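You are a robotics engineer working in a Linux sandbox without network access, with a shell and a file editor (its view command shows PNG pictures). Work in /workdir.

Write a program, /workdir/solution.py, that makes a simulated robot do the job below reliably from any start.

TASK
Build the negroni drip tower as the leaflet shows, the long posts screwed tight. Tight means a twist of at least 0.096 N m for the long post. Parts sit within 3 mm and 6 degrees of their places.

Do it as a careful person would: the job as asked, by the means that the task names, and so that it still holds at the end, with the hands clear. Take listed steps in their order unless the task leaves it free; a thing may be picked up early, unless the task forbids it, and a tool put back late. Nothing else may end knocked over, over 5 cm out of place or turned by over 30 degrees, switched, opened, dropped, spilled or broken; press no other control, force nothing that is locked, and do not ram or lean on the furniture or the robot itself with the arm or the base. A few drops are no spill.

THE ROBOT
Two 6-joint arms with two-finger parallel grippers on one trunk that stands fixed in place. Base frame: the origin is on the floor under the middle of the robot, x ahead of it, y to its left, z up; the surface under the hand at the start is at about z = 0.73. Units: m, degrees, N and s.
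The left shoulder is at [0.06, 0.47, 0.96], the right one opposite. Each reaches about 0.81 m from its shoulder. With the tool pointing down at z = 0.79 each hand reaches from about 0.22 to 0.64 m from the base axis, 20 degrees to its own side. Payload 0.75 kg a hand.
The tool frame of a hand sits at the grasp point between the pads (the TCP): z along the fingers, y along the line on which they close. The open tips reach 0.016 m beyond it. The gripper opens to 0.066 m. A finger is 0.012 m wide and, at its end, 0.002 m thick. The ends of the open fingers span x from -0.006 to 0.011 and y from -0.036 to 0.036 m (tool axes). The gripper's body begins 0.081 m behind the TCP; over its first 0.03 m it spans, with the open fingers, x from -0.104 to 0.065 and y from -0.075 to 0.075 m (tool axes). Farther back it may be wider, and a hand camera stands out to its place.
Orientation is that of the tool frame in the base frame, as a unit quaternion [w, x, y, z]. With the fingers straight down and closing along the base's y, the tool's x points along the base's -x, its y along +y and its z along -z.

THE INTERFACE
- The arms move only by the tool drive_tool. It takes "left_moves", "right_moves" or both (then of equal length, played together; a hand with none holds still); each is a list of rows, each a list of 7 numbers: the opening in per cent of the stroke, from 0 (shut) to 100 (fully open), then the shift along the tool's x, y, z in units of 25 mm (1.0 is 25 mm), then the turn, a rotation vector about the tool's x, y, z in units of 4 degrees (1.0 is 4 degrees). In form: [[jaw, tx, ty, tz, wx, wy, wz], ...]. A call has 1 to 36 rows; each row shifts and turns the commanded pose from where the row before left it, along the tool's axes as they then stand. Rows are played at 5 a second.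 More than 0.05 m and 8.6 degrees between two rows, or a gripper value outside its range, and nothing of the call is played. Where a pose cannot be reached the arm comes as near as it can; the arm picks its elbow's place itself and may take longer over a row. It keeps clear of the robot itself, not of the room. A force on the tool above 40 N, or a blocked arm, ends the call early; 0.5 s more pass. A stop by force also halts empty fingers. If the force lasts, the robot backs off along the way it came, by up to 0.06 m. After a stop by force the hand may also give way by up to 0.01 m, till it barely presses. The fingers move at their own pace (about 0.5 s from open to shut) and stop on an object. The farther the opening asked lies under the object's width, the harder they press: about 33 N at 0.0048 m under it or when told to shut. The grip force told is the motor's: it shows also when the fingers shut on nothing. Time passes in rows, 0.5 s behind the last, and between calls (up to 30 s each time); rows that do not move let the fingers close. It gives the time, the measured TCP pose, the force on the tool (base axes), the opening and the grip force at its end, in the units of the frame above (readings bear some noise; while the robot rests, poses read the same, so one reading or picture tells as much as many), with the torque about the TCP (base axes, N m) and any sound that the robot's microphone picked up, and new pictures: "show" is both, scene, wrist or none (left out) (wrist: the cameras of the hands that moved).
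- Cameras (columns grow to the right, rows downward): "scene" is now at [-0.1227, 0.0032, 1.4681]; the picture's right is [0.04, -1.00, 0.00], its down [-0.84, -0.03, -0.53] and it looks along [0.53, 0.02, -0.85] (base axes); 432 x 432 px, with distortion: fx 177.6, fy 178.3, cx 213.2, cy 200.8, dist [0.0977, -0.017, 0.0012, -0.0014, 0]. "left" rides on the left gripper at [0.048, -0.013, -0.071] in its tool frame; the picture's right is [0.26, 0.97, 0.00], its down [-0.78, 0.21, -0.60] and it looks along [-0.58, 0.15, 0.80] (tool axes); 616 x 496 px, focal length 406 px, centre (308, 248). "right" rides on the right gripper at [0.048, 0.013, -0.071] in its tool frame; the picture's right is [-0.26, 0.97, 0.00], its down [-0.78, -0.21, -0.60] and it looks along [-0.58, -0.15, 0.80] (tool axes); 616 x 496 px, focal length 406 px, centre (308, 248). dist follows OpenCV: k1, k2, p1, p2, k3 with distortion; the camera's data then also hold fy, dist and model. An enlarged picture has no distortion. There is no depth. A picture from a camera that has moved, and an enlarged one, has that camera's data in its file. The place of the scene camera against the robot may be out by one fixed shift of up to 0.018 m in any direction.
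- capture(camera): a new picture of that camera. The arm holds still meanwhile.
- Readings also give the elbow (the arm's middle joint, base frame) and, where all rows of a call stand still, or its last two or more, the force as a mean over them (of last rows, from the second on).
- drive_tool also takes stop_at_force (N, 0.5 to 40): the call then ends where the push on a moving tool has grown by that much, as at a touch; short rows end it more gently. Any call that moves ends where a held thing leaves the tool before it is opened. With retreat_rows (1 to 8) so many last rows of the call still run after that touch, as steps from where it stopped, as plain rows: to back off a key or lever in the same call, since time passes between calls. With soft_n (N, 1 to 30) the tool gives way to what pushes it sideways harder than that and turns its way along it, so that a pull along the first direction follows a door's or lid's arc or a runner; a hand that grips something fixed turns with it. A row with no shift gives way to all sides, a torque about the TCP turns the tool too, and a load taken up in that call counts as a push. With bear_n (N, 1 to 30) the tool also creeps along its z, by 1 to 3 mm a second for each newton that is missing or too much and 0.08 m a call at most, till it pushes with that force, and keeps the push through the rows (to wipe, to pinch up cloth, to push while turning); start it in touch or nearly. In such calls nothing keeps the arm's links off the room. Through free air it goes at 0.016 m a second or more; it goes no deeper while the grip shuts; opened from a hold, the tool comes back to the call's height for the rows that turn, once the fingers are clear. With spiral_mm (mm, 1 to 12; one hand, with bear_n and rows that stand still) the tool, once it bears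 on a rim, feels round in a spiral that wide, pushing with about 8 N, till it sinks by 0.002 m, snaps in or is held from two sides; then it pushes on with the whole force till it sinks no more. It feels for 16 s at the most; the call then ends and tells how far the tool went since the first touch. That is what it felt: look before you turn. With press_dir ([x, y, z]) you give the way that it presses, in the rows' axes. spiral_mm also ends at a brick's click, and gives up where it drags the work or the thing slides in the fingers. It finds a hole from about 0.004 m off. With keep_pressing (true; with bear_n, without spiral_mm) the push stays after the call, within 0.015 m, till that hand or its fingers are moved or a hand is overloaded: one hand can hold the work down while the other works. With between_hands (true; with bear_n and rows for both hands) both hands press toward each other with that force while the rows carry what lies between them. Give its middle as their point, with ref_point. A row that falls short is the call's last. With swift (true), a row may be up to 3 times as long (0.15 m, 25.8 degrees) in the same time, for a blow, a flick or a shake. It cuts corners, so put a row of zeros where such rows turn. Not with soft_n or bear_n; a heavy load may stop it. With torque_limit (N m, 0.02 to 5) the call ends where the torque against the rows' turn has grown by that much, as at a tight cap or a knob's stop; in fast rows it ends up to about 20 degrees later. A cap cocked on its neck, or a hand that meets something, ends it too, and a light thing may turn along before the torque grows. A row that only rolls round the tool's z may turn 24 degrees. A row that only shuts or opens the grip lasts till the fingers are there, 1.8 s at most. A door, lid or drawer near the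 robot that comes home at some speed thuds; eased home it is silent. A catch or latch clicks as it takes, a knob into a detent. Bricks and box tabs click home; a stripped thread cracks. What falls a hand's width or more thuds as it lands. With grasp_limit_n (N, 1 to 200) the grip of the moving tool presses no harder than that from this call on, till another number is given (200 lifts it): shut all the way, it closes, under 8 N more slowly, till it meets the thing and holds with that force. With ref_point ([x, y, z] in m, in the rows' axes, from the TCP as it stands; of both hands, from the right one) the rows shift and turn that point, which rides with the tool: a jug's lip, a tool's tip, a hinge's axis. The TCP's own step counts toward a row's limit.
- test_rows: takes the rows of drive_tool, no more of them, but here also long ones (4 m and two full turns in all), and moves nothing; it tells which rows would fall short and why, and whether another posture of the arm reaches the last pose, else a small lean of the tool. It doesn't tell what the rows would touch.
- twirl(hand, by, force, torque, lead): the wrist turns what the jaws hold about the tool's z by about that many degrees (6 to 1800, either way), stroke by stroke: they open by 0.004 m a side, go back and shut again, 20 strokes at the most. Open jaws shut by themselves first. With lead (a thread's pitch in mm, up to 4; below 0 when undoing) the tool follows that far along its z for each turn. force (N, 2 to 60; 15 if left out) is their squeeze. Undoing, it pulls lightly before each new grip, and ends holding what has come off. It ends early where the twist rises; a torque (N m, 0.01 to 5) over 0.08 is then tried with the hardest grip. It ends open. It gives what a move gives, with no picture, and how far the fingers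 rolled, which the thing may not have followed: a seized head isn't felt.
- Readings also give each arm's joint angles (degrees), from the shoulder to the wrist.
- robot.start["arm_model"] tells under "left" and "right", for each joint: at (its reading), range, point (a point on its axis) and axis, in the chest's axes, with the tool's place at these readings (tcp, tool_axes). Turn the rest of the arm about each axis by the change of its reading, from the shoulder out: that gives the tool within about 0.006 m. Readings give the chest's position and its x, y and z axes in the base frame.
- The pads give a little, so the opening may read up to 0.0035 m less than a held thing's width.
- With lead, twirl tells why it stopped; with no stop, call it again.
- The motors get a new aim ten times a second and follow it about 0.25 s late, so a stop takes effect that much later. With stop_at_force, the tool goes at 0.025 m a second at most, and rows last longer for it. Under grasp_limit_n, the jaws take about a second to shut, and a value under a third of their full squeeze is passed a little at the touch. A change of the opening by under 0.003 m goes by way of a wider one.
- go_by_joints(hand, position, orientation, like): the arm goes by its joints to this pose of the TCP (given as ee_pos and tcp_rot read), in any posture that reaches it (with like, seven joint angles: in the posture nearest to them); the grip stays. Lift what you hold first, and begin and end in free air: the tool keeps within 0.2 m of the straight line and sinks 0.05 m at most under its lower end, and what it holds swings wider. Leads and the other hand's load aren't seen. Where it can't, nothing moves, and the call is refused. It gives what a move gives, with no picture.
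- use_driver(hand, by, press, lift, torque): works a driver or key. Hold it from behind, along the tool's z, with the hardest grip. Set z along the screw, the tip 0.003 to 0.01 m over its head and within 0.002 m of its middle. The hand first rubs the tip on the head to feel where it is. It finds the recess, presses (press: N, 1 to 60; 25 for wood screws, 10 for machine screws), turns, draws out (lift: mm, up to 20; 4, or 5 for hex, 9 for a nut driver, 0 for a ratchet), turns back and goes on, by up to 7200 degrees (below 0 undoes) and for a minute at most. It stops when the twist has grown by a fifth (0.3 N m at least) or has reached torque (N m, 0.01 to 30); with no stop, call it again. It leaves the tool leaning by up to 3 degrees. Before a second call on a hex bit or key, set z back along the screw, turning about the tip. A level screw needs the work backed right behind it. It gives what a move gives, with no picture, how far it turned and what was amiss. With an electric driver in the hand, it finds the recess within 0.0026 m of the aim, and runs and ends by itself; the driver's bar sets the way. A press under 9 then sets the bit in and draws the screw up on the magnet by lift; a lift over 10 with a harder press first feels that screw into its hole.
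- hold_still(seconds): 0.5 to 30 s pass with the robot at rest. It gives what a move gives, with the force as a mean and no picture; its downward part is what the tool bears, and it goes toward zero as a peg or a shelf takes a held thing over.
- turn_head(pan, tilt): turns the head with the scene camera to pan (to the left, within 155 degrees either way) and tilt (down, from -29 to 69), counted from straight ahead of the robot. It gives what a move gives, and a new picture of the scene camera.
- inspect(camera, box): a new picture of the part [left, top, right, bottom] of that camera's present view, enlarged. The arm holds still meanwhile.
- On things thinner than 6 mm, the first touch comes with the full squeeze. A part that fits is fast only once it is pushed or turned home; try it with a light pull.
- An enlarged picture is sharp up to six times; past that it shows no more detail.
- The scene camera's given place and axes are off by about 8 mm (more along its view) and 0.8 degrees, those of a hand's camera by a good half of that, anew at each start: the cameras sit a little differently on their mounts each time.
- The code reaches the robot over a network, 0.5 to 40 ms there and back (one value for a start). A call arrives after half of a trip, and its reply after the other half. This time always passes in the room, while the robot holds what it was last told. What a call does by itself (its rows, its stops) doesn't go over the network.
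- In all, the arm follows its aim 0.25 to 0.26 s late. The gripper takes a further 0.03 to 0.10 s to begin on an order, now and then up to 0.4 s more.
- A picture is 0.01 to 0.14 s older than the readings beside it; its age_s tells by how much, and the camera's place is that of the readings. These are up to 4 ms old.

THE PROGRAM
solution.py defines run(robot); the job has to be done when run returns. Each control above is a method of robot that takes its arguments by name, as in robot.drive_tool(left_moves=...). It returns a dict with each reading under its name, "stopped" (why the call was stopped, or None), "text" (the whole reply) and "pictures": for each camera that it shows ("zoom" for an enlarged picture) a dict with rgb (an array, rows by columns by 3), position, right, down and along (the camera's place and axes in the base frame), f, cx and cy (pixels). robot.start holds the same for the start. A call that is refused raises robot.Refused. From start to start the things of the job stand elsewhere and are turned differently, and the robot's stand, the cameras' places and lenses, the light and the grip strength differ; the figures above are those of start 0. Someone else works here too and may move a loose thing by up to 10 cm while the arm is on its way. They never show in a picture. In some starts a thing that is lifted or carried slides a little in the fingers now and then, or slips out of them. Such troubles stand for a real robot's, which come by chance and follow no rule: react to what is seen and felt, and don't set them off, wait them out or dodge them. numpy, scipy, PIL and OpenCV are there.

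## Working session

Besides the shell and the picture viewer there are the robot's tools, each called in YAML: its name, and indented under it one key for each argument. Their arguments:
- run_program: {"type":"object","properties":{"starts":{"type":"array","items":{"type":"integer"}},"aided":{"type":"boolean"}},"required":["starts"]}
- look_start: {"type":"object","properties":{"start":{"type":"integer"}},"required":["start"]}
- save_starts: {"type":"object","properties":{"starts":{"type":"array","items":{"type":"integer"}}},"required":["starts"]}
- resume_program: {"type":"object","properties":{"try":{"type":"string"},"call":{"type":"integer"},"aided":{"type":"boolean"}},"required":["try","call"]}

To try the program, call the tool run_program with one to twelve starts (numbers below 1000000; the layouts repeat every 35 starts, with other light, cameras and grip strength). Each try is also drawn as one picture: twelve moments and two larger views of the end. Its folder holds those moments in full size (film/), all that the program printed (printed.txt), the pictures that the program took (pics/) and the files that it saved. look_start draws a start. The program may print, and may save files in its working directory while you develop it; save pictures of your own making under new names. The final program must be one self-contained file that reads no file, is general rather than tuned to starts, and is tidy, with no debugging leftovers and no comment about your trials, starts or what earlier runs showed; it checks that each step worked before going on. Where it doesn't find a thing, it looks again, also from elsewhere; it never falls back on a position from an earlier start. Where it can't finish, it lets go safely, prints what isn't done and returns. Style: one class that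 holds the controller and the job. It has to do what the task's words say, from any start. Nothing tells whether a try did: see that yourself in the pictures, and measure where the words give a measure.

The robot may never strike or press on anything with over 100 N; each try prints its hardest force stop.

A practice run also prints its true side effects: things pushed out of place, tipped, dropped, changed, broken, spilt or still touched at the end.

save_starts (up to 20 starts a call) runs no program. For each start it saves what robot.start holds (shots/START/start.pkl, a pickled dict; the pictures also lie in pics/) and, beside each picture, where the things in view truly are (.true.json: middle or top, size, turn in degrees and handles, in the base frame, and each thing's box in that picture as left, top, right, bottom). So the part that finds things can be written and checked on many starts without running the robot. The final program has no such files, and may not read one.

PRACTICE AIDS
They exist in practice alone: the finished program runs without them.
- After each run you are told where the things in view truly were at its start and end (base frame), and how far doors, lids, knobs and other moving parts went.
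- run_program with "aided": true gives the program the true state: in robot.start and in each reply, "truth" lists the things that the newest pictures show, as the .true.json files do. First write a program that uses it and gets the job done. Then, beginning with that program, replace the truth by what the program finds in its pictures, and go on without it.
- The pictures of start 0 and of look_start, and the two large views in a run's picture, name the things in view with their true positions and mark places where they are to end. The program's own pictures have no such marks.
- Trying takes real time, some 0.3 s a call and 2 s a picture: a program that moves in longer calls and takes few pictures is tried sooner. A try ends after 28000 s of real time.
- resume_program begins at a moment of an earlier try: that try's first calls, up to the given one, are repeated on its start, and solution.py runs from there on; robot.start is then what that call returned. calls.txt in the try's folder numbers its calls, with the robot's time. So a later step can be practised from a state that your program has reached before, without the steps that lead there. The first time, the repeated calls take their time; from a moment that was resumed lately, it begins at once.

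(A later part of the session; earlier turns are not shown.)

```bash
cd /workdir && cat src/a_geometry.py
```

```text
"""Builds the negroni drip tower.

Lengths are in millimetres and angles in radians unless a name says otherwise.
Poses are 4 x 4 matrices. One Kalman filter holds the errors of the arms and
cameras together with the poses of all things; it is fed by fitting the outlines
of the known shapes to the pictures.
"""
import itertools
from copy import copy
from types import SimpleNamespace as Record

import cv2
import numpy as np
from scipy.linalg import block_diag
from scipy.spatial import ConvexHull
from scipy.spatial.transform import Rotation

DEG = np.pi / 180
TABLE = 730.0
SIDE = {"left": -1, "right": 1}
OTHER = {"left": "right", "right": "left"}
UP = np.array([0.0, 0.0, 1.0])
WORKSPACE = np.array([*itertools.product((190, 820), (-690, 560), (TABLE, TABLE + 60)), (880, 0, TABLE + 280)])
EDGE, BRIGHT_LINE, DARK_LINE = range(3)
LINE_WIDTH, CLOSE_UP, TILE = 1.5, 2.3, 0.22
BACK, LIFT, HOVER = 58.0, 36.0, 22.0
IN_HAND = [0.3 * DEG, 1.0 * DEG, 0.3 * DEG, 0.8, 0.25, 0.8]
SLID = [0.6 * DEG, 11 * DEG, 0.6 * DEG, 3.0, 0.3, 3.5]
CREPT, PUSHED = [0, 0, 0.3 * DEG, 0.5, 0.5, 0], [0, 0, 3 * DEG, 7, 7, 0]
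JITTER = [0.06 * DEG] * 3 + [0.2] * 3
MODEL_ERROR = [0.1 * DEG] * 3 + [0.12] * 3


# ---------------------------------------------------------------- geometry

def pose(rotation=np.eye(3), position=(0, 0, 0)):
    result = np.eye(4)
    result[:3, :3], result[:3, 3] = rotation, position
    return result


def shift(x=0.0, y=0.0, z=0.0):
    return pose(position=(x, y, z))


def turn(axis, angle):
    """A rotation about the x, y or z axis (0, 1, 2)."""
    i, j = (axis + 1) % 3, (axis + 2) % 3
    result = np.eye(4)
    result[i, i] = result[j, j] = np.cos(angle)
    result[j, i] = np.sin(angle)
    result[i, j] = -result[j, i]
    return result


def nudge(vector):
    """The pose given by a rotation vector and a shift."""
    return pose(cv2.Rodrigues(np.asarray(vector[:3], float))[0], vector[3:])


def inverse(frame):
    return pose(frame[:3, :3].T, -frame[:3, :3].T @ frame[:3, 3])


def apply(frame, points):
    return np.asarray(points) @ frame[:3, :3].T + frame[:3, 3]


def adjoint(frame):
    """Turns a small nudge in this frame's axes into a twist of the world."""
    rotation, (x, y, z) = frame[:3, :3], frame[:3, 3]
    result = np.zeros((6, 6))
    result[:3, :3] = result[3:, 3:] = rotation
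    result[3:, :3] = np.array([[0, -z, y], [z, 0, -x], [-y, x, 0]]) @ rotation
    return result


def rotation_between(a, b):
    """The rotation vector, in world axes, that takes pose a to pose b."""
    return Rotation.from_matrix(b[:3, :3] @ a[:3, :3].T).as_rotvec()


def between(a, b, part):
    step = Rotation.from_rotvec(rotation_between(a, b) * part).as_matrix()
    return pose(step @ a[:3, :3], a[:3, 3] + part * (b[:3, 3] - a[:3, 3]))


def norm(vectors):
    return np.linalg.norm(vectors, axis=-1)


def unit(vectors):
    return vectors / np.maximum(norm(vectors), 1e-9)[..., None]


def wrap(angle, period=2 * np.pi):
    return (angle + period / 2) % period - period / 2


def yaw_of(frame):
    return np.arctan2(frame[1, 0], frame[0, 0])


def tilt_of(frame):
    return np.arccos(np.clip(frame[2, 2], -1, 1))


def cloud(points):
    """Points with the ball that holds them."""
    centre = (points.min(0) + points.max(0)) / 2
    return Record(points=points, centre=centre, radius=norm(points - centre).max())


def hull(points):
    """A convex body: its corners, their ball and its bounding planes."""
    points = np.array(points, float)
    outside = ConvexHull(points)
    body = cloud(points[outside.vertices])
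    body.planes = np.unique(outside.equations.round(4), axis=0)
    return body


def surround(clouds):
    return Record(clouds=clouds, centres=np.array([c.centre for c in clouds]), radii=np.array([c.radius for c in clouds]))


def body_gaps(body, frame, around):
    """Distances from a convex body at this pose to the clouds near it; the first is the least."""
    near = norm(around.centres - apply(frame, body.centre)) < around.radii + body.radius + 60
    normals = body.planes[:, :3] @ frame[:3, :3].T
    limits = (body.planes[:, 3] - normals @ frame[:3, 3])[:, None]
    return sorted((normals @ around.clouds[n].points.T + limits).max(0).min() for n in np.flatnonzero(near)) or [99.0]


def cuboid(xs, ys, zs):
    return hull(list(itertools.product(xs, ys, zs)))


# ---------------------------------------------------------------- the arms

REACH = 199.7
SHOULDER = {hand: shift(60, -470 * side, 960) for hand, side in SIDE.items()}
JOINT_LOW = np.array([-100, -95, 24, -115, 14, -168]) * DEG
JOINT_HIGH = np.array([100, 68, 165, 115, 120, 168]) * DEG
PARKED = np.array([-5, -21, 114, 0, 87, 0]) * DEG
LEVERS = np.array([520, 520, 400, 150, 210, 100])
OPEN = 66.0
PAD_X, PAD_TIP = 3.5, 16.0
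FINGERS = [hull([(x, side * y, z) for z, xs, ys in ((16, (-2, 9), (0, 2)), (-35, (-22, 23), (3, 24.5)),
                                                    (-50, (-27, 28), (5, 28)), (-72, (-19, 20), (7, 29)))
                 for x in xs for y in ys]) for side in (-1, 1)]
HAND = [hull([(x, y, z) for z, xs in ((-71, (-19, 20)), (-81, (-30, 30)), (-114, (-30, 30))) for x in xs for y in (-76, 76)]),
        cuboid((-104, -30), (-25, 25), (-140, -79)), cuboid((30, 63), (-28, 28), (-100, -66)),
        cuboid((-32, 32), (-38, 38), (-215, -114))]
FOREARM = cuboid((-32, 32), (-42, 42), (-25, 325))
UPPER_ARM = cuboid((-35, 90), (-50, 50), (0, 335))
PLATE_FRONT, PLATE_TOP = 180.0, 835.0
PLATE = cuboid((-100, PLATE_FRONT), (-600, 600), (790, PLATE_TOP))
CAMERA_ON_HAND = {hand: turn(2, side * 14.85 * DEG) @ shift(49.7, 0, -71) @ turn(1, -36.64 * DEG) @ turn(2, np.pi / 2)
                  for hand, side in SIDE.items()}


def links(hand, q):
    """The frames behind each of the six joints; the last is the tool's."""
    side = SIDE[hand]
    steps = (SHOULDER[hand] @ turn(2, side * q[0]), turn(1, q[1]), shift(60, 0, 300) @ turn(1, q[2]),
             shift(z=300) @ turn(2, side * q[3]), turn(1, q[4]), shift(z=REACH) @ turn(2, side * q[5]))
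    return list(itertools.accumulate(steps, np.matmul))


def joints_for(hand, tool):
    """Joint angles, elbow up, that come as near to this tool pose as the arm's length allows."""
    side = SIDE[hand]
    wrist = tool[:3, 3] - REACH * tool[:3, 2] - SHOULDER[hand][:3, 3]
    upper, lower, crank = np.hypot(60, 300), 300.0, np.arctan2(60, 300)
    bend = np.arccos(np.clip((wrist @ wrist - upper ** 2 - lower ** 2) / (2 * upper * lower), -1, 1))
    bearing = np.arctan2(wrist[1], wrist[0])
    line = np.arctan2(np.hypot(wrist[0], wrist[1]), wrist[2])
    shoulder = line - np.arctan2(lower * np.sin(bend), upper + lower * np.cos(bend)) - crank
    rest = (turn(2, bearing) @ turn(1, shoulder + bend + crank)).T @ tool
    return np.array([side * bearing, shoulder, bend + crank, side * np.arctan2(rest[1, 2], rest[0, 2]),
                     np.arccos(np.clip(rest[2, 2], -1, 1)), side * np.arctan2(rest[2, 1], -rest[2, 0])])


def from_shoulder(hand, points):
    """The level distance and the bearing of points from an arm's shoulder."""
    x, y, _ = (points - SHOULDER[hand][:3, 3]).T
    return np.hypot(x, y), np.arctan2(y, x)


def joint_lag(q):
    """How far each joint comes to rest from its command after moving down (first row) or up."""
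    reach = 306 * np.sin(q[1] + 0.2) + 300 * np.sin(q[1] + q[2]) + 50 * np.sin(q[1] + q[2] + q[4])
    return np.array([[0.12, 0.0043 * reach - 0.15, 0.95, 0.24, 0.3, 0.08],
                     [-0.13, 0.0006 * reach - 0.03, 0.03, -0.2, -0.24, -0.1]]) * DEG


def joint_room(q):
    """How far the nearest joint is from the end of its usable range."""
    return min((q - JOINT_LOW).min(), (JOINT_HIGH - q).min())


def opening_for(width):
    return min(width + 15, OPEN)


# ---------------------------------------------------------------- shapes

GRID = 0.25


def turned(profile, creases=(), bands=(), rims=(), shoulder=(), frame=np.eye(4)):
    """A solid of revolution with its visible circles (radius, height).

    Glass has painted bands, rims that show from afar as dark lines on the near side or all round,
    and perhaps a shoulder whose contour shows from above.
    """
    profile = np.array(profile, float)
    radius, height = profile.max(0)
    section = np.vstack([profile, profile[::-1] * (-1, 1)])
    filled = np.zeros((int((height + 16) / GRID), int((radius + 16) / GRID)), np.uint8)
    cv2.fillPoly(filled, [np.round((section + 8) / GRID).astype(np.int32)], 1)
    field = (cv2.distanceTransform(1 - filled, cv2.DIST_L2, 3) - cv2.distanceTransform(filled, cv2.DIST_L2, 3)) * GRID
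    return Record(round=True, profile=profile, creases=creases, bands=bands, rims=rims, shoulder=shoulder,
                  field=field, frame=frame)


def board(length, width, height, holes=(), frame=np.eye(4)):
    """A box lying along x, with holes (x, radius, chamfer) along its middle line."""
    return Record(round=False, size=np.array([length, width, height], float), holes=holes, bands=(), frame=frame)


def ring(radius, height, step, x=0.0):
    angles = np.linspace(0, 2 * np.pi, max(10, int(2 * np.pi * radius / step)), endpoint=False)
    cos, sin = np.cos(angles), np.sin(angles)
    return np.c_[x + radius * cos, radius * sin, 0 * cos + height], np.c_[-sin, cos, 0 * cos]


def stroke(start, end, step):
    start, end = np.array(start, float), np.array(end, float)
    count = max(1, int(norm(end - start) / step))
    parts = (np.arange(count)[:, None] + 0.5) / count
    return start + parts * (end - start), np.tile(unit(end - start), (count, 1))


def turned_edges(piece, eye, step, close):
    """Yields points, tangents and the look of the piece's edges, as seen from the eye."""
    profile, glass = piece.profile, bool(piece.bands)
    normals = unit(np.diff(profile, axis=0)[:, ::-1] * (1, -1))
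    distance, bearing = np.hypot(eye[0], eye[1]), np.arctan2(eye[1], eye[0])

    def facing(normal, points):
        outward = unit(points * (1, 1, 0))
        return ((normal[0] * outward + normal[1] * UP) * unit(eye - points)).sum(1)

    def near_side(radius, height, whole=False):
        points, tangents = ring(radius, height, step)
        near = (facing((1, 0), points) > 0) | whole
        return points[near], tangents[near]

    side_on = eye[2] - profile[:, 1].max() / 2 < 0.45 * distance
    end_on = distance - profile[:, 0].max() < 0.24 * (eye[2] - 30)
    for radius, height in () if end_on and piece.shoulder else piece.bands:
        for depth in (0, 2) if close else (1.0 if side_on else 0.5,):
            yield *near_side(radius, height - depth), EDGE if close else BRIGHT_LINE
    for radius, height, whole in piece.rims if not close else ():
        yield *near_side(radius, height, whole and not side_on), DARK_LINE
    for radius, height in piece.creases if close or not glass else ():
        yield *ring(radius, height, step), EDGE
    for k, ((r0, z0), (r1, z1), normal) in enumerate(zip(profile, profile[1:], normals)):
        if r0 > 0 and not glass and (r0, z0) not in piece.creases or end_on and (r0, z0) in piece.shoulder:
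            points, tangents = ring(r0, z0, step)
            sides = facing(normals[k - 1], points), facing(normal, points)
            underside = min(normals[k - 1][1], normal[1]) < -0.9 and not glass
            outline = (np.maximum(*sides) > 0) & ((np.minimum(*sides) < 0) | underside)
            yield points[outline], tangents[outline], EDGE
        if normal[0] > 0.3 and z1 - z0 > 2.5 and (not glass or side_on or close and z1 > 25):
            cosine = (r0 - normal[1] / normal[0] * (eye[2] - z0)) / max(distance, 1e-6)
            spacing = step * (1.5 if glass and not side_on else 0.7)
            for angle in bearing + np.arccos(cosine) * np.array([-1, 1]) if abs(cosine) < 1 else ():
                cos, sin = np.cos(angle), np.sin(angle)
                yield *stroke((r0 * cos, r0 * sin, z0), (r1 * cos, r1 * sin, z1), spacing), EDGE


def board_edges(piece, eye, step, close):
    length, width, height = piece.size
    corners = np.array([(1, 1), (-1, 1), (-1, -1), (1, -1)]) * (length / 2, width / 2)
    seen = [eye[1] > width / 2, eye[0] < -length / 2, eye[1] < -width / 2, eye[0] > length / 2]
    for k in range(4):
        a, b = corners[k], corners[(k + 1) % 4]
        yield *stroke((*a, height), (*b, height), step * min(1, 1.5 * norm(b - a) / length)), EDGE
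        if seen[k]:
            yield *stroke((*a, 0), (*b, 0), 2 * step), EDGE
        if seen[k] != seen[k - 1]:
            yield *stroke((*a, 0), (*a, height), step), EDGE
    for x, radius, chamfer in piece.holes if eye[2] > height else ():
        yield *ring(radius + chamfer, height, step * (1.6 if radius > 15 else 0.5 if close else 0.7), x), EDGE


def distance_to(piece, points):
    """Signed distance from points (in the piece's frame) to the piece; only small values are exact."""
    if piece.round:
        rows, columns = piece.field.shape
        row = np.clip((points[..., 2] + 8) / GRID + 0.5, 0, rows - 1).astype(int)
        column = np.minimum((np.hypot(points[..., 0], points[..., 1]) + 8) / GRID + 0.5, columns - 1).astype(int)
        return piece.field[row, column]
    result = (np.abs(points - (0, 0, piece.size[2] / 2)) - piece.size / 2).max(-1)
    for x, radius, _ in piece.holes:
        result = np.maximum(result, radius - np.hypot(points[..., 0] - x, points[..., 1]))
    return result


def skin(piece, step=5.0):
    """Points spread over the piece's outside."""
    if piece.round:
        top = int(piece.profile[:, 1].argmax()) + 2
        outer = piece.profile[:top]
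        levels = [a + t * (b - a) for a, b in zip(outer, outer[1:])
                  for t in np.linspace(0, 1, int(norm(b - a) / step) + 1, endpoint=False)] + [outer[-1]]
        points = np.vstack([ring(radius, height, step)[0] for radius, height in levels])
    else:
        spacing = step * (1.4 if piece.size.max() < 260 else 3)
        axes = [np.linspace(0, 1, int(size / spacing) + 2) for size in piece.size]
        grid = np.array(list(itertools.product(*axes)))
        points = (grid[((grid == 0) | (grid == 1)).any(1)] - (0.5, 0.5, 0)) * piece.size
    return apply(piece.frame, points)


def leanings(profile):
    """The tilts at which a turned thing can lie: those of the long edges of its section's hull."""
    section = np.vstack([profile, profile * (-1, 1)])
    corners = section[ConvexHull(section).vertices]
    edges = np.roll(corners, -1, axis=0) - corners
    return sorted(np.arctan2(dz, dr) for dr, dz in edges if dz >= 0 and np.hypot(dr, dz) > 12 and (dz > 0 or dr < 0))


def shape(material, *pieces, grips=()):
    """A thing's shape. A grip is (width, lowest height for the fingertips, top of the gripped band).

    A turned thing that stands on its head is gripped at its widest band, with the heights counted from the head.
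    """
    result, first = cloud(np.vstack([skin(piece) for piece in pieces])), pieces[0]
    result.pieces, result.grips, result.height = pieces, grips, result.points[:, 2].max()
    result.material, result.round, result.glass = material, first.round, material == "glass"
    result.leanings, result.head_grips = [], []
    if first.round:
        radii, heights = first.profile[first.profile[:, 0] == first.profile[:, 0].max()].T
        result.leanings, result.band = leanings(first.profile), (heights.min(), heights.max())
        result.head_grips = [(2 * radii[0], result.height - heights.max() + 1, result.height - heights.min(), True)]
    result.size_error = 0.2 / (grips[0][0] if grips else 2 * result.radius)
    local = apply(inverse(first.frame), result.points)
    face = result.points if first.round else result.points[(local[:, 2] > first.size[2] - 0.1)
                                                           & (distance_to(first, local - UP) < 0)]
    if material == "steel":
        face = np.vstack([ring(radius, result.height - sunk, 4)[0] for radius, sunk in ((24, 0), (9, 7), (4, 7))])
    if material == "paper":
        face = face[face[:, 2] < 60]
    result.level = face[:, 2].mean()
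    result.inside = (face + 0.15 * (face.mean(0) - face))[np.random.default_rng(0).permutation(len(face))[:60]]
    result.body = hull(np.vstack([ring(1.05 * r, z, 99)[0] for r, z in first.profile]) if first.round else result.points)
    return result


def resting(form, tilt, yaw):
    """The pose of a thing that rests on the plane z = 0 with its middle over the origin."""
    frame = turn(2, yaw) @ turn(1, -tilt)
    return shift(*-apply(frame, form.centre)[:2], -apply(frame, form.points)[:, 2].min()) @ frame


# Ranges of brightness and of the two colour differences, counted from those of the table.
MATERIALS = {
    "table": [((-1.2, -0.14, -0.14), (0.5, 0.12, 0.12))],
    "paper": [((0.05, 0.2, -0.1), (1.2, 0.45, 0.14))],
    "china": [((0.35, 0.2, -0.12), (1.5, 0.42, 0.12))],
    "steel": [((-0.25, 0.3, -0.05), (0.55, 0.5, 0.18)), ((-0.35, 0.92, 0.55), (0.4, 1.5, 1.2))],
    "pale wood": [((-0.05, 0.55, 0.38), (0.7, 0.76, 0.7))],
    "dark wood": [((-1.3, 0.68, 0.25), (-0.08, 1.02, 0.7))],
    "brass": [((-1.3, 0.2, 0.65), (0.2, 0.75, 1.7)), ((-1.6, 0.75, 1.0), (0.0, 1.4, 1.9))],
    "copper": [((-1.8, 0.9, 0.55), (-0.3, 2.4, 1.2))],
}

SPAN = 66.0
SHAPES = {
    "base": shape("dark wood", board(200, 120, 26, [(-SPAN, 4.2, 0.6), (0, 28, 0.5), (SPAN, 4.2, 0.6)])),
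    "dark shelf": shape("dark wood", board(168, 54, 10, [(-SPAN, 5.5, 0.7), (0, 18, 0.7), (SPAN, 5.5, 0.7)]),
                        grips=[(54, -3, 10)]),
    "pale shelf": shape("pale wood", board(168, 54, 10, [(-SPAN, 5.5, 0.7), (0, 7, 0.7), (SPAN, 5.5, 0.7)]),
                        grips=[(54, -3, 10)]),
    "long post": shape("dark wood", turned(
        [(0, 0), (4, 0), (4, 12), (10.3, 12), (10.3, 124), (5, 124), (5, 147.5), (3, 150), (0, 150)],
        [(10.3, 12), (10.3, 124), (3, 150)]), grips=[(20.6, 88, 124)]),
    "short post": shape("dark wood", turned(
        [(0, 16), (5, 16), (5, 0), (10.3, 0), (10.3, 76), (5, 76), (5, 95.5), (3, 98), (0, 98)],
        [(10.3, 0), (10.3, 17), (10.3, 76), (3, 98)]), grips=[(20.6, 24, 60)]),
    "finial": shape("brass", turned(
        [(0, 13), (5, 13), (5, 0), (9, 0), (9, 19.5), (6.7, 24), (3, 26), (0, 26)], [(9, 0)]), grips=[(18, 4, 19.5)]),
    "funnel": shape("copper", turned(
        [(0, 0), (8, 0), (8, 16), (15.5, 16), (15.5, 31.5), (15, 32), (12.5, 32), (12.5, 20), (5, 18), (5, 5), (0, 5)],
        [(15.5, 31.5), (12.5, 32), (5, 18)]), grips=[(31, 18, 31.5)]),
    "basket": shape("steel", turned(
        [(0, 0), (20, 0), (20, 27), (23.7, 27), (23.7, 36.5), (23.2, 37), (17.5, 37), (16, 35.5), (16, 28), (0, 28)],
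        [(23.7, 36.5), (17.5, 37)]), grips=[(47.4, 29.5, 36.5)]),
    "spreader": shape("china", turned(
        [(0, 0), (15.5, 0), (15.5, 6), (23.5, 6), (23.5, 14), (22.5, 15), (0, 15)], [(23.5, 14)]), grips=[(47, 8, 14)]),
    "valve": shape("brass", turned(
        [(0, 0), (3, 0), (6.5, 6), (6.5, 20), (14.7, 20), (14.7, 42.3), (14, 43), (12.5, 43), (10.5, 41), (10.5, 30), (0, 30)],
        [(14.7, 42.3), (10.5, 41)]), turned(
        [(0, 0), (2, 0), (2, 7), (4.3, 7), (4.3, 10.3), (0, 10.3)], [(4.3, 10.3)],
        frame=shift(14.5, 0, 24) @ turn(1, np.pi / 2)), grips=[(29.4, 30, 42)]),
    "lid": shape("dark wood", turned(
        [(0, 0), (23.5, 0), (23.5, 6), (27.7, 6), (27.7, 11), (26.7, 12), (7, 12), (7, 24.5), (5.5, 26), (0, 26)],
        [(27.7, 11), (7, 12), (7, 24.5)]), grips=[(14, 14.5, 24.5)]),
    "flask": shape("glass", turned(
        [(0, 0), (27, 0), (27, 40), (24, 48), (12, 56), (12, 66), (9, 66), (0, 60)], [(12, 66), (9.5, 66)],
        [(27.2, 17.6), (27.2, 27.6), (27.2, 37.6)], [(10.5, 66, True)], [(27, 0), (27, 40), (24, 48)]),
        grips=[(54, 16, 40), (24, 57, 66)]),
    "chamber": shape("glass", turned(
        [(0, 0), (17.5, 0), (17.5, 21), (24, 21), (24, 57), (21, 57), (21, 22), (0, 22)], [(24, 57), (21, 57)],
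        [(24.2, 34.5), (24.2, 46.5)], [(22.5, 57, True), (23.5, 23, False), (17, 23, True)]), grips=[(48, 33, 57)]),
    "reservoir": shape("glass", turned(
        [(0, 0), (10, 0), (10, 13), (27, 24), (27, 61), (24, 61), (24, 25), (0, 15)], [(27, 61), (24, 61)],
        [(27.2, 34.5), (27.2, 43.5), (27.2, 52.5)], [(25.5, 61, True), (26.5, 25, False)]), grips=[(54, 34, 61)]),
    "rack": shape("pale wood", board(230, 60, 22)),
    "long block": shape("pale wood", board(240, 70, 28, [(-85, 8.5, 0), (-10, 18, 0), (75, 10.5, 0)])),
    "small block": shape("pale wood", board(60, 60, 28, [(0, 8, 0)])),
    "shelf rest": shape("pale wood", *(board(14, 168, 14, frame=shift(x)) for x in (-40, 40)), board(66, 14, 8)),
    "leaflet": shape("paper", board(424, 304, 4, frame=turn(0, 60 * DEG) @ shift(y=152))),
}

# The leaflet's steps: each part with its seat on the base (x, z), and how deep it goes in.
SEATS = {"long post 1": (-SPAN, 20, 6), "long post 2": (SPAN, 20, 6), "flask": (0, 20, 6), "funnel": (0, 70, 16),
         "dark shelf": (0, 138, 26), "chamber": (0, 127, 21), "basket": (0, 157, 27), "spreader": (0, 188, 6),
         "short post 1": (-SPAN, 148, 16), "short post 2": (SPAN, 148, 16), "pale shelf": (0, 224, 22),
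         "finial 1": (-SPAN, 234, 12), "finial 2": (SPAN, 234, 12), "valve": (0, 215, 19), "reservoir": (0, 244, 13),
         "lid": (0, 297.5, 7)}
SCREWED_HOME, RAIL, RECESS = 14.0, 14.0, 20.0
STROKE, SNUG, TIGHT = 300 * DEG, 0.1, 0.14
AWKWARD, MOST_TROUBLES, UPENDED = 15.0, 14, 115 * DEG
SHELVES = ("dark shelf", "pale shelf")
RACKED = {"long post 1": (-90, 10), "long post 2": (-30, 10), "short post 1": (30, 22), "short post 2": (90, 22)}
SHAPES["full rack"] = shape("pale wood", *SHAPES["rack"].pieces, *(
    Record(**vars(SHAPES[name[:-2]].pieces[0]) | {"frame": shift(x, 0, z)}) for name, (x, z) in RACKED.items()))
FIXTURES = ("leaflet", "rack", "shelf rest", "long block", "small block")
TIPPY, ON_VALVE = ("reservoir", "valve", "funnel"), ("reservoir", "lid")
```

```bash
cd /workdir && cat src/b_sight.py
```

```text
# ---------------------------------------------------------------- pictures

def project(view, camera, points):
    local = (points - camera[:3, 3]) @ camera[:3, :3]
    return local[..., :2] / np.maximum(local[..., 2:], 1.0) * view.f + view.centre


def colours(rgb):
    """Logarithmic brightness, two colour differences and the blue channel, lightly smoothed."""
    log = cv2.GaussianBlur(np.log(rgb.astype(np.float32) + 12), (0, 0), 0.8)
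    red, green, blue = cv2.split(log)
    return cv2.merge([(red + green + blue) / 3, 1.8 * (red - green), 1.2 * ((red + green) / 2 - blue), blue])


def sample(image, pixels, mode=cv2.INTER_LINEAR):
    pixels = pixels.astype(np.float32)
    return cv2.remap(image, pixels[..., 0], pixels[..., 1], mode, borderMode=cv2.BORDER_REPLICATE)


def edge_maps(image, scale, looks):
    """For each look and each of eight directions, how clearly such an edge or line crosses each pixel."""
    dx, dy = (cv2.Sobel(image[..., :3], cv2.CV_32F, *order, scale=0.25) for order in ((1, 0), (0, 1)))
    xx, xy, yy = (dx * dx).sum(2), (dx * dy).sum(2), (dy * dy).sum(2)
    blue, reach = cv2.GaussianBlur(image[..., 3], (0, 0), 0.5), LINE_WIDTH * scale / 2 + 1.6
    maps = []
    for look in range(looks):
        planes = []
        for angle in np.arange(8) * np.pi / 8:
            cos, sin = np.cos(angle), np.sin(angle)
            if look == EDGE:
                planes.append(np.sqrt(np.maximum(xx * cos * cos + 2 * xy * cos * sin + yy * sin * sin, 0)))
            else:
                line = blue if look == BRIGHT_LINE else -blue
                sides = [cv2.warpAffine(line, np.float32([[1, 0, way * cos], [0, 1, way * sin]]), line.shape[::-1],
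                                        borderMode=cv2.BORDER_REPLICATE) for way in (-reach, reach)]
                planes.append(line - np.maximum(*sides))
        maps += [np.maximum(planes[k] - 0.7 * np.maximum(planes[k - 4], 0), 0) for k in range(8)]
    return [(m * m / (m * m + 0.07 ** 2)).astype(np.float32) for m in maps]


def spread(maps, radius):
    """The maps widened by a radius in pixels, less their local mean so that clutter does not score."""
    result = []
    for plane in maps:
        if radius >= 2:
            plane = cv2.dilate(cv2.blur(plane, (2, 2)), np.ones((int(radius) + 1,) * 2, np.uint8))
        size = int(6 * radius + 7) | 1
        result.append(cv2.GaussianBlur(plane, (0, 0), 0.6 * radius) - 0.8 * cv2.blur(plane, (size, size)))
    return np.array(result)


def map_index(normals, looks):
    return np.round(np.arctan2(normals[:, 1], normals[:, 0]) / (np.pi / 8)).astype(int) % 8 + 8 * looks


def find_edges(image, pixels, normals, looks, scale, window):
    """For each outline point: the offset along its normal of the likeliest edge, and that edge's strength."""
    flank = int(round(LINE_WIDTH * min(scale, CLOSE_UP) + 3.2))
    offsets = np.arange(-2 * window - flank, 2 * window + flank + 1) / 2
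    along = normals[:, ::-1] * (1, -1)
    line = pixels[:, None] + offsets[:, None] * normals[:, None]
    profile = sum(sample(image, line + way * along[:, None]) for way in (-1.4, 0, 1.4)) / 3
    slope = norm(profile[:, flank + 2:2 - flank, :3] - profile[:, flank - 2:-2 - flank, :3])
    blue = cv2.GaussianBlur(profile[..., 3], (7, 1), 1.0) * np.where(looks == DARK_LINE, -1, 1)[:, None]
    ridge = blue[:, flank:-flank] - np.maximum(blue[:, :-2 * flank], blue[:, 2 * flank:])
    noise = np.percentile(slope, 25, axis=1, keepdims=True)
    strength = np.where(looks[:, None] == EDGE, slope, ridge) - np.minimum(noise, 1.5 * np.median(noise)) + 0.012
    offsets = offsets[flank:-flank]
    peaks = (strength[:, 1:-1] >= strength[:, :-2]) & (strength[:, 1:-1] >= strength[:, 2:])
    merit = peaks * np.minimum(strength[:, 1:-1], 0.25) * np.exp(-(offsets[1:-1] / window) ** 2)
    row, best = np.arange(len(pixels)), merit.argmax(1) + 1
    before, top, after = (strength[row, best + k] for k in (-1, 0, 1))
    fine = np.clip(0.5 * (before - after) / np.minimum(before - 2 * top + after, -1e-6), -1, 1)
    return offsets[best] + fine / 2, top * peaks[row, best - 1]


def behind(body, eye, points, margin):
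    """Whether the sight lines from the eye to the points (in the body's frame) pass through the convex body."""
    start = body.planes[:, :3] @ eye + body.planes[:, 3] - margin
    rate = (points - eye) @ body.planes[:, :3].T
    crossing = -start / np.where(np.abs(rate) < 1e-9, 1e-9, rate)
    enter = np.where(rate < 0, crossing, 0).max(1)
    leave = np.where(rate >= 0, crossing, 1).min(1)
    return enter < leave


def material_maps(image):
    """For each material, how well each pixel's colour suits it."""
    pixels = image[::4, ::4, :3].reshape(-1, 3)
    pixels = pixels[pixels[:, 0] > np.percentile(pixels[:, 0], 90) - 1.0]
    greenest = np.median(pixels[pixels[:, 1] <= np.percentile(pixels[:, 1], 15)], axis=0)
    colour = image[..., :3] - np.median(pixels[norm((pixels - greenest)[:, 1:]) < 0.12], axis=0)
    maps = {name: np.max([np.clip(1 - np.maximum(np.float32(low) - colour, colour - np.float32(high)).max(2) / 0.08, 0, 1)
                          for low, high in ranges], axis=0) for name, ranges in MATERIALS.items()}
    blue = image[..., 3]
    lines = blue - cv2.morphologyEx(blue, cv2.MORPH_OPEN, np.ones((5, 5), np.uint8))
    colourless = (colour[..., 1] < 0.55) & (colour[..., 2] < 0.35)
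    maps["glass"] = cv2.dilate(np.clip(lines / 0.05 - 1, 0, 1) * colourless, np.ones((5, 5), np.uint8))
    return maps


class Failure(Exception):
    """A step could not be done."""


class TowerBuilder:
    """Holds the estimate of the world, the arm controller and the job."""

    def __init__(self, robot):
        self.robot = robot
        self.random = np.random.default_rng(0)
        self.mean, self.covariance = np.zeros(0), np.zeros((0, 0))
        self.things, self.arms = {}, {}
        self.scene = Record(mount=self.new_state([1.0 * DEG] * 3 + [11.0] * 3), given=np.eye(4))
        for hand in SIDE:
            self.arms[hand] = Record(
                offsets=self.new_state(np.array([1.2, 0.5, 0.4, 3.8, 2.0, 3.0]) * DEG),
                stand=self.new_state([0.4 * DEG, 0.4 * DEG, 0, 4.0, 4.0, 2.5]),
                mount=self.new_state([0.35 * DEG] * 3 + [3.5, 3.5, 6.0]), jitter=self.new_state(JITTER),
                exact=False, held=None, width=0.0, jaw=OPEN, bias=np.zeros((2, 6)), way=np.zeros(6, int))
        for name in ("base", *FIXTURES, *SEATS):
            kind = "full rack" if name == "rack" else name.rstrip(" 12")
            self.things[name] = Record(kind=kind, shape=SHAPES[kind], index=self.new_state(np.zeros(6)),
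                                       frame=np.eye(4), parent=None, lost=True, hints=[], decoys=[],
                                       tight=False, reseated=0)
        self.table_rays = self.site = self.label_side = None
        self.calibrated = False
        self.take(robot.start)
        for arm in self.arms.values():
            arm.command = arm.read

    # ------------------------------------------------------------ the estimate

    def new_state(self, deviations):
        """Adds unknowns to the filter and gives their indices."""
        index = np.arange(len(self.mean), len(self.mean) + len(deviations))
        self.mean = np.pad(self.mean, (0, len(index)))
        self.covariance = np.pad(self.covariance, (0, len(index)))
        self.forget(index, deviations)
        return index

    def forget(self, index, deviations):
        self.mean[index] = self.covariance[index, :] = self.covariance[:, index] = 0
        self.covariance[index, index] = np.square(deviations)

    def fade(self, index, deviations, kept):
        """Keeps only a part of what is known of these unknowns."""
        self.mean[index] *= kept
        self.covariance[index, :] *= kept
        self.covariance[:, index] *= kept
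        self.covariance[index, index] += (1 - kept ** 2) * np.square(deviations)

    def put(self, name, frame, deviations, parent=None, pivot=None):
        """Starts a thing afresh at a pose within its parent: the world (None), a hand or another thing.

        The deviations are turns about the pivot and shifts, both in the parent's axes.
        """
        thing = self.things[name]
        thing.frame, thing.parent, thing.lost = frame, parent, False
        self.forget(thing.index, np.zeros(6))
        self.doubt(name, deviations, pivot)

    def doubt(self, name, deviations, pivot=None):
        """Adds to the uncertainty of a thing's pose."""
        thing = self.things[name]
        pivot = apply(thing.frame, thing.shape.centre) if pivot is None else pivot
        ways = adjoint(inverse(thing.frame) @ shift(*pivot)) * deviations
        self.covariance[np.ix_(thing.index, thing.index)] += ways @ ways.T

    def saved(self):
        return self.mean.copy(), self.covariance.copy(), {name: copy(thing) for name, thing in self.things.items()}

    def restore(self, state):
        self.mean, self.covariance = state[0].copy(), state[1].copy()
        for name, thing in state[2].items():
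            vars(self.things[name]).update(vars(thing))

    def locate(self, name):
        """The true pose of a hand's tool or of a thing, and how it twists with the unknowns."""
        change = np.zeros((6, len(self.mean)))
        if name is None:
            return np.eye(4), change
        if name in SIDE:
            return self.locate_tool(name, self.arms[name].q)
        thing = self.things[name]
        parent, change = self.locate(thing.parent)
        change[:, thing.index] = adjoint(parent @ thing.frame)
        return parent @ thing.frame @ nudge(self.mean[thing.index]), change

    def stand_error(self, hand):
        """The small motion by which a whole arm sits off its given place."""
        return SHOULDER[hand] @ nudge(self.mean[self.arms[hand].stand]) @ inverse(SHOULDER[hand])

    def locate_tool(self, hand, q):
        arm, side, stand = self.arms[hand], SIDE[hand], self.stand_error(hand)
        frames = [stand @ frame for frame in links(hand, q + self.mean[arm.offsets])]
        change = np.zeros((6, len(self.mean)))
        for index, frame, axis in zip(arm.offsets, frames, (2, 1, 1, 2, 1, 2)):
            change[:, index] = adjoint(frame)[:, axis] * (side if axis == 2 else 1)
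        change[:, arm.stand] = adjoint(SHOULDER[hand])
        change[:, arm.jitter] = adjoint(frames[-1])
        return frames[-1] @ nudge(self.mean[arm.jitter]), change

    def where(self, name):
        return self.locate(name)[0]

    def locate_camera(self, camera, q=None):
        if camera == "scene":
            nominal, change, index = self.scene.given, self.locate(None)[1], self.scene.mount
        else:
            tool, change = self.locate_tool(camera, self.arms[camera].q if q is None else q)
            nominal, index = tool @ CAMERA_ON_HAND[camera], self.arms[camera].mount
        change[:, index] = adjoint(nominal)
        return nominal @ nudge(self.mean[index]), change

    def take(self, reply):
        """Takes over the readings of a reply, and gives views of its pictures."""
        for hand, arm in self.arms.items():
            if hand + "_ee_pos" in reply:
                rotation = Rotation.from_quat(np.roll(reply[hand + "_tcp_rot"], -1)).as_matrix()
                arm.read = pose(rotation, 1000 * np.array(reply[hand + "_ee_pos"]))
                arm.q = joints_for(hand, arm.read)
                arm.gap, arm.squeeze = 1000 * reply[hand + "_finger_gap"], reply[hand + "_finger_force"]
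                arm.force, arm.torque = np.array(reply[hand + "_force"]), np.array(reply[hand + "_torque"])
        return {camera: self.view_of(camera, picture) for camera, picture in reply.get("pictures", {}).items()
                if camera != "zoom"}

    def view_of(self, camera, picture):
        axes = Rotation.from_matrix(np.array([picture[key] for key in ("right", "down", "along")]).T).as_matrix()
        if camera == "scene":
            self.scene.given = pose(axes, 1000 * np.array(picture["position"]))
        else:
            arm = self.arms[camera]
            arm.read = pose(axes @ CAMERA_ON_HAND[camera][:3, :3].T, arm.read[:3, 3])
            arm.q = joints_for(camera, arm.read)
        return Record(camera=camera, rgb=picture["rgb"], image=colours(picture["rgb"]), f=picture["f"],
                      centre=np.array([picture["cx"], picture["cy"]]) - 0.5)

    # ------------------------------------------------------------ fitting shapes to pictures

    def bodies(self, hand, q=None, gap=None):
        """The convex bodies of an arm with their frames: fingers, hand, forearm, upper arm."""
        arm = self.arms[hand]
        q, gap = arm.q if q is None else q, arm.gap if gap is None else gap
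        stand = self.stand_error(hand)
        frames = [stand @ frame for frame in links(hand, q + self.mean[arm.offsets])]
        tool = frames[-1]
        return ([(finger, tool @ shift(y=side * gap / 2)) for finger, side in zip(FINGERS, (-1, 1))]
                + [(body, tool) for body in HAND] + [(FOREARM, frames[3] @ shift(z=-300)), (UPPER_ARM, frames[1])])

    def screened(self, eye, points, name):
        """Which points of a thing lie behind the thing itself, and which behind other things."""
        by_itself, by_others = np.zeros(len(points), bool), behind(PLATE, eye, points, 3.0)
        rays = unit(eye - points)
        for other, thing in self.things.items():
            if thing.shape.glass or thing.lost and other != name:
                continue
            frame, result = self.where(other), by_itself if other == name else by_others
            offset = apply(frame, thing.shape.centre) - points
            nearest = (offset * rays).sum(1)
            radius = thing.shape.radius + 1
            close = ~result & (nearest > -radius) & (norm(offset - nearest[:, None] * rays) < radius)
            if close.any():
                first = np.maximum(nearest[close] - radius, 0.9 if other == name else 3.0)
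                depths = first[:, None] + np.linspace(0, 1, 56) ** 1.3 * (nearest[close] + radius - first)[:, None]
                probes = points[close, None] + depths[..., None] * rays[close, None]
                for piece in thing.shape.pieces:
                    inside = distance_to(piece, apply(inverse(frame @ piece.frame), probes)).min(1)
                    result[close] |= inside < (-0.4 if other == name else 0.4)
        return by_itself, by_others

    def hidden(self, view, eye, points, name):
        """The same, with the arms among the other things."""
        by_itself, by_others = self.screened(eye, points, name)
        for hand in SIDE:
            own = hand == view.camera
            for body, frame in self.bodies(hand)[:2 if own else None]:
                back = inverse(frame)
                by_others |= behind(body, apply(back, eye), apply(back, points), 1.0 if own else 3.0)
        return by_itself, by_others

    def in_view(self, view, name):
        shape = self.things[name].shape
        camera = self.locate_camera(view.camera)[0]
        local = apply(inverse(camera) @ self.where(name), shape.points[::7])
        pixels = project(view, np.eye(4), local)
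        return ((pixels > 0) & (pixels < view.image.shape[1::-1]) & (local[:, 2:] > 20)).all(1).sum() > 2

    def outline(self, view, name, occlusion=True):
        """Points on the visible edges of a thing, in its own frame, with their tangents."""
        thing, camera = self.things[name], self.locate_camera(view.camera)[0]
        frame, eye = self.where(name), camera[:3, 3]
        scale = view.f / norm(apply(frame, thing.shape.centre) - eye)
        step = max(3.0 / scale, thing.shape.radius / 28, 1.2)
        parts = []
        for piece in thing.shape.pieces:
            edges = turned_edges if piece.round else board_edges
            for points, tangents, look in edges(piece, apply(inverse(frame @ piece.frame), eye), step, scale > CLOSE_UP):
                parts.append(np.c_[apply(piece.frame, points), tangents @ piece.frame[:3, :3].T,
                                   np.full(len(points), look)])
        parts, share = np.vstack(parts), 1.0
        if occlusion:
            world = apply(frame, parts[:, :3])
            pixels = project(view, camera, world)
            keep = (pixels > 3).all(1) & (pixels < np.array(view.image.shape[1::-1]) - 4).all(1)
            by_itself, by_others = self.hidden(view, eye, world, name)
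            keep &= ((world - eye) @ camera[:3, 2] > 20) & ~by_itself & ~by_others
            parts, share = parts[keep], keep.sum() / max((~by_itself).sum(), 1)
        return Record(name=name, points=parts[:, :3], tangents=parts[:, 3:6], looks=parts[:, 6].astype(int),
                      scale=scale, share=share)

    def trace(self, view, outline):
        """An outline's pixels and normals, their motion with a nudge of the thing, and that nudge's unknowns."""
        camera, camera_change = self.locate_camera(view.camera)
        frame, change = self.locate(outline.name)
        relative = inverse(camera) @ frame
        local = apply(relative, outline.points)
        lens = np.zeros((len(local), 2, 3))
        lens[:, 0, 0] = lens[:, 1, 1] = 1
        lens[:, :, 2] = -local[:, :2] / local[:, 2:]
        lens = lens * (view.f / local[:, 2])[:, None, None] @ relative[:3, :3]
        tangents = unit(np.einsum("nij,nj->ni", lens, outline.tangents))
        arms = outline.points - self.things[outline.name].shape.centre
        motion = np.concatenate([np.cross(arms[:, None], lens), lens], axis=2)
        centre = frame @ shift(*self.things[outline.name].shape.centre)
        return Record(pixels=local[:, :2] / local[:, 2:] * view.f + view.centre, normals=tangents[:, ::-1] * (1, -1),
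                      motion=motion, change=adjoint(inverse(centre)) @ (change - camera_change),
                      eye=apply(inverse(centre), camera[:3, 3]))

    def search(self, view, outlines, most):
        """Moves the estimate, within its uncertainty and so many pixels, to where the outlines best meet the picture's edges."""
        traces = [self.trace(view, outline) for outline in outlines]
        change = np.vstack([trace.change for trace in traces])
        variances, ways = np.linalg.eigh(change @ self.covariance @ change.T)
        ways = ways[:, variances > 1e-12] / np.sqrt(variances[variances > 1e-12])
        states = self.covariance @ change.T @ ways
        stride = 1 + sum(len(outline.points) for outline in outlines) // 400
        moves = np.vstack([trace.motion @ (trace.change @ states) for trace in traces])[::stride]
        pixels = np.vstack([trace.pixels for trace in traces])[::stride]
        planes = np.concatenate([map_index(trace.normals, outline.looks)
                                 for trace, outline in zip(traces, outlines)])[::stride]
        _, sizes, axes = np.linalg.svd(moves.reshape(-1, moves.shape[2]) / np.sqrt(len(moves)), full_matrices=False)
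        if sizes[0] < 0.7:
            return
        axes, sizes = axes[sizes > 0.3], sizes[sizes > 0.3]
        axes, sizes = axes * np.minimum(most / sizes, 1)[:, None], np.minimum(sizes, most)
        moves, states = (moves @ axes.T).astype(np.float32), states @ axes.T
        margin = 3.5 * norm(sizes) + 20
        low = np.maximum(pixels.min(0) - margin, 0).astype(int)
        high = np.minimum(pixels.max(0) + margin, view.image.shape[1::-1]).astype(int)
        maps = edge_maps(view.image[low[1]:high[1], low[0]:high[0]], min(outlines[0].scale, CLOSE_UP), planes.max() // 8 + 1)
        radius = 2.0 ** np.clip(np.round(np.log2(sizes[0] / 5)), 0, 3)
        guesses = self.random.normal(size=(int(np.clip(400 * sizes[0], 1000, 9000)), len(sizes))) * 1.25
        guesses[0] = 0
        while radius >= 1:
            field = np.pad(spread(maps, radius), ((0, 0), (1, 1), (1, 1)))
            for reach in (1.0, 0.6, 0.35):
                at = (pixels - low + 1.5).astype(np.float32) + np.tensordot(guesses.astype(np.float32), moves, (1, 2))
                at = np.clip(at, 0, high - low + 1).astype(np.int32)
                scores = field[planes, at[..., 1], at[..., 0]].mean(1) - 0.003 * (guesses ** 2).sum(1)
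                best = guesses[np.argsort(-scores)[:int(20 * radius)]]
                steps = self.random.normal(size=(900, len(sizes))) * np.minimum(reach * radius * 1.3 / sizes, 0.7)
                guesses = np.vstack([best, best[self.random.integers(len(best), size=900)] + steps])
            radius /= 2
        self.mean = self.mean + states @ best[0]

    def refine(self, view, outlines, prior, window):
        """One step of the filter from the edges near the outlines. Gives the covariance and each one's support."""
        changes, weights, pulls, support = [], [], [], {}
        for outline in outlines:
            trace = self.trace(view, outline)
            offsets, strength = find_edges(view.image, trace.pixels, trace.normals, outline.looks,
                                           outline.scale, window + int(outline.scale / 3))
            tolerance = max(0.3 * window, 0.25 * outline.scale)
            weight = np.clip((strength - 0.025) / 0.05, 0, 1) / (1 + (offsets / tolerance) ** 2) ** 2
            support[outline.name] = np.mean((strength > 0.04) & (np.abs(offsets) < max(1.1, 0.45 * outline.scale)))
            weight *= min(1.0, 80 / len(weight)) / max(0.6, 0.2 * outline.scale) ** 2
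            rows = np.einsum("ni,nij->nj", trace.normals, trace.motion)
            information = rows.T @ (rows * weight[:, None])
            depth_error = np.r_[0, 0, 0, trace.eye * self.things[outline.name].shape.size_error]
            floor = np.linalg.inv(np.eye(6) + information @ (np.diag(np.square(MODEL_ERROR)) + np.outer(depth_error, depth_error)))
            changes.append(trace.change)
            weights.append(floor @ information)
            pulls.append(floor @ rows.T @ (weight * offsets))
        change, weight = np.vstack(changes), block_diag(*weights)
        gain = self.covariance @ change.T @ np.linalg.inv(np.eye(len(change))
                                                          + weight @ change @ self.covariance @ change.T)
        self.mean = prior + gain @ (np.concatenate(pulls) + weight @ change @ (self.mean - prior))
        covariance = self.covariance - gain @ weight @ change @ self.covariance
        return (covariance + covariance.T) / 2, support

    def observe(self, view, names, least=0.42, most=99.0):
        """Fits things to a view together. Gives their support: None where too little of them can be seen."""
        prior = self.mean.copy()

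        def outlines_of(names):
            outlines = (self.outline(view, name) for name in names if self.in_view(view, name))
            return [outline for outline in outlines if len(outline.points) >= 22]

        outlines = outlines_of(names)
        result = dict.fromkeys(names)
        if outlines:
            self.search(view, outlines, most)
            outlines = outlines_of(names)
        while outlines:
            for window in (3, 3, 2, 2):
                covariance, support = self.refine(view, outlines, prior, window)
            result.update(support)
            if min(support.values()) >= least:
                self.covariance = covariance
                return result
            outlines = [outline for outline in outlines if support[outline.name] >= least]
        self.mean = prior
        return result
```

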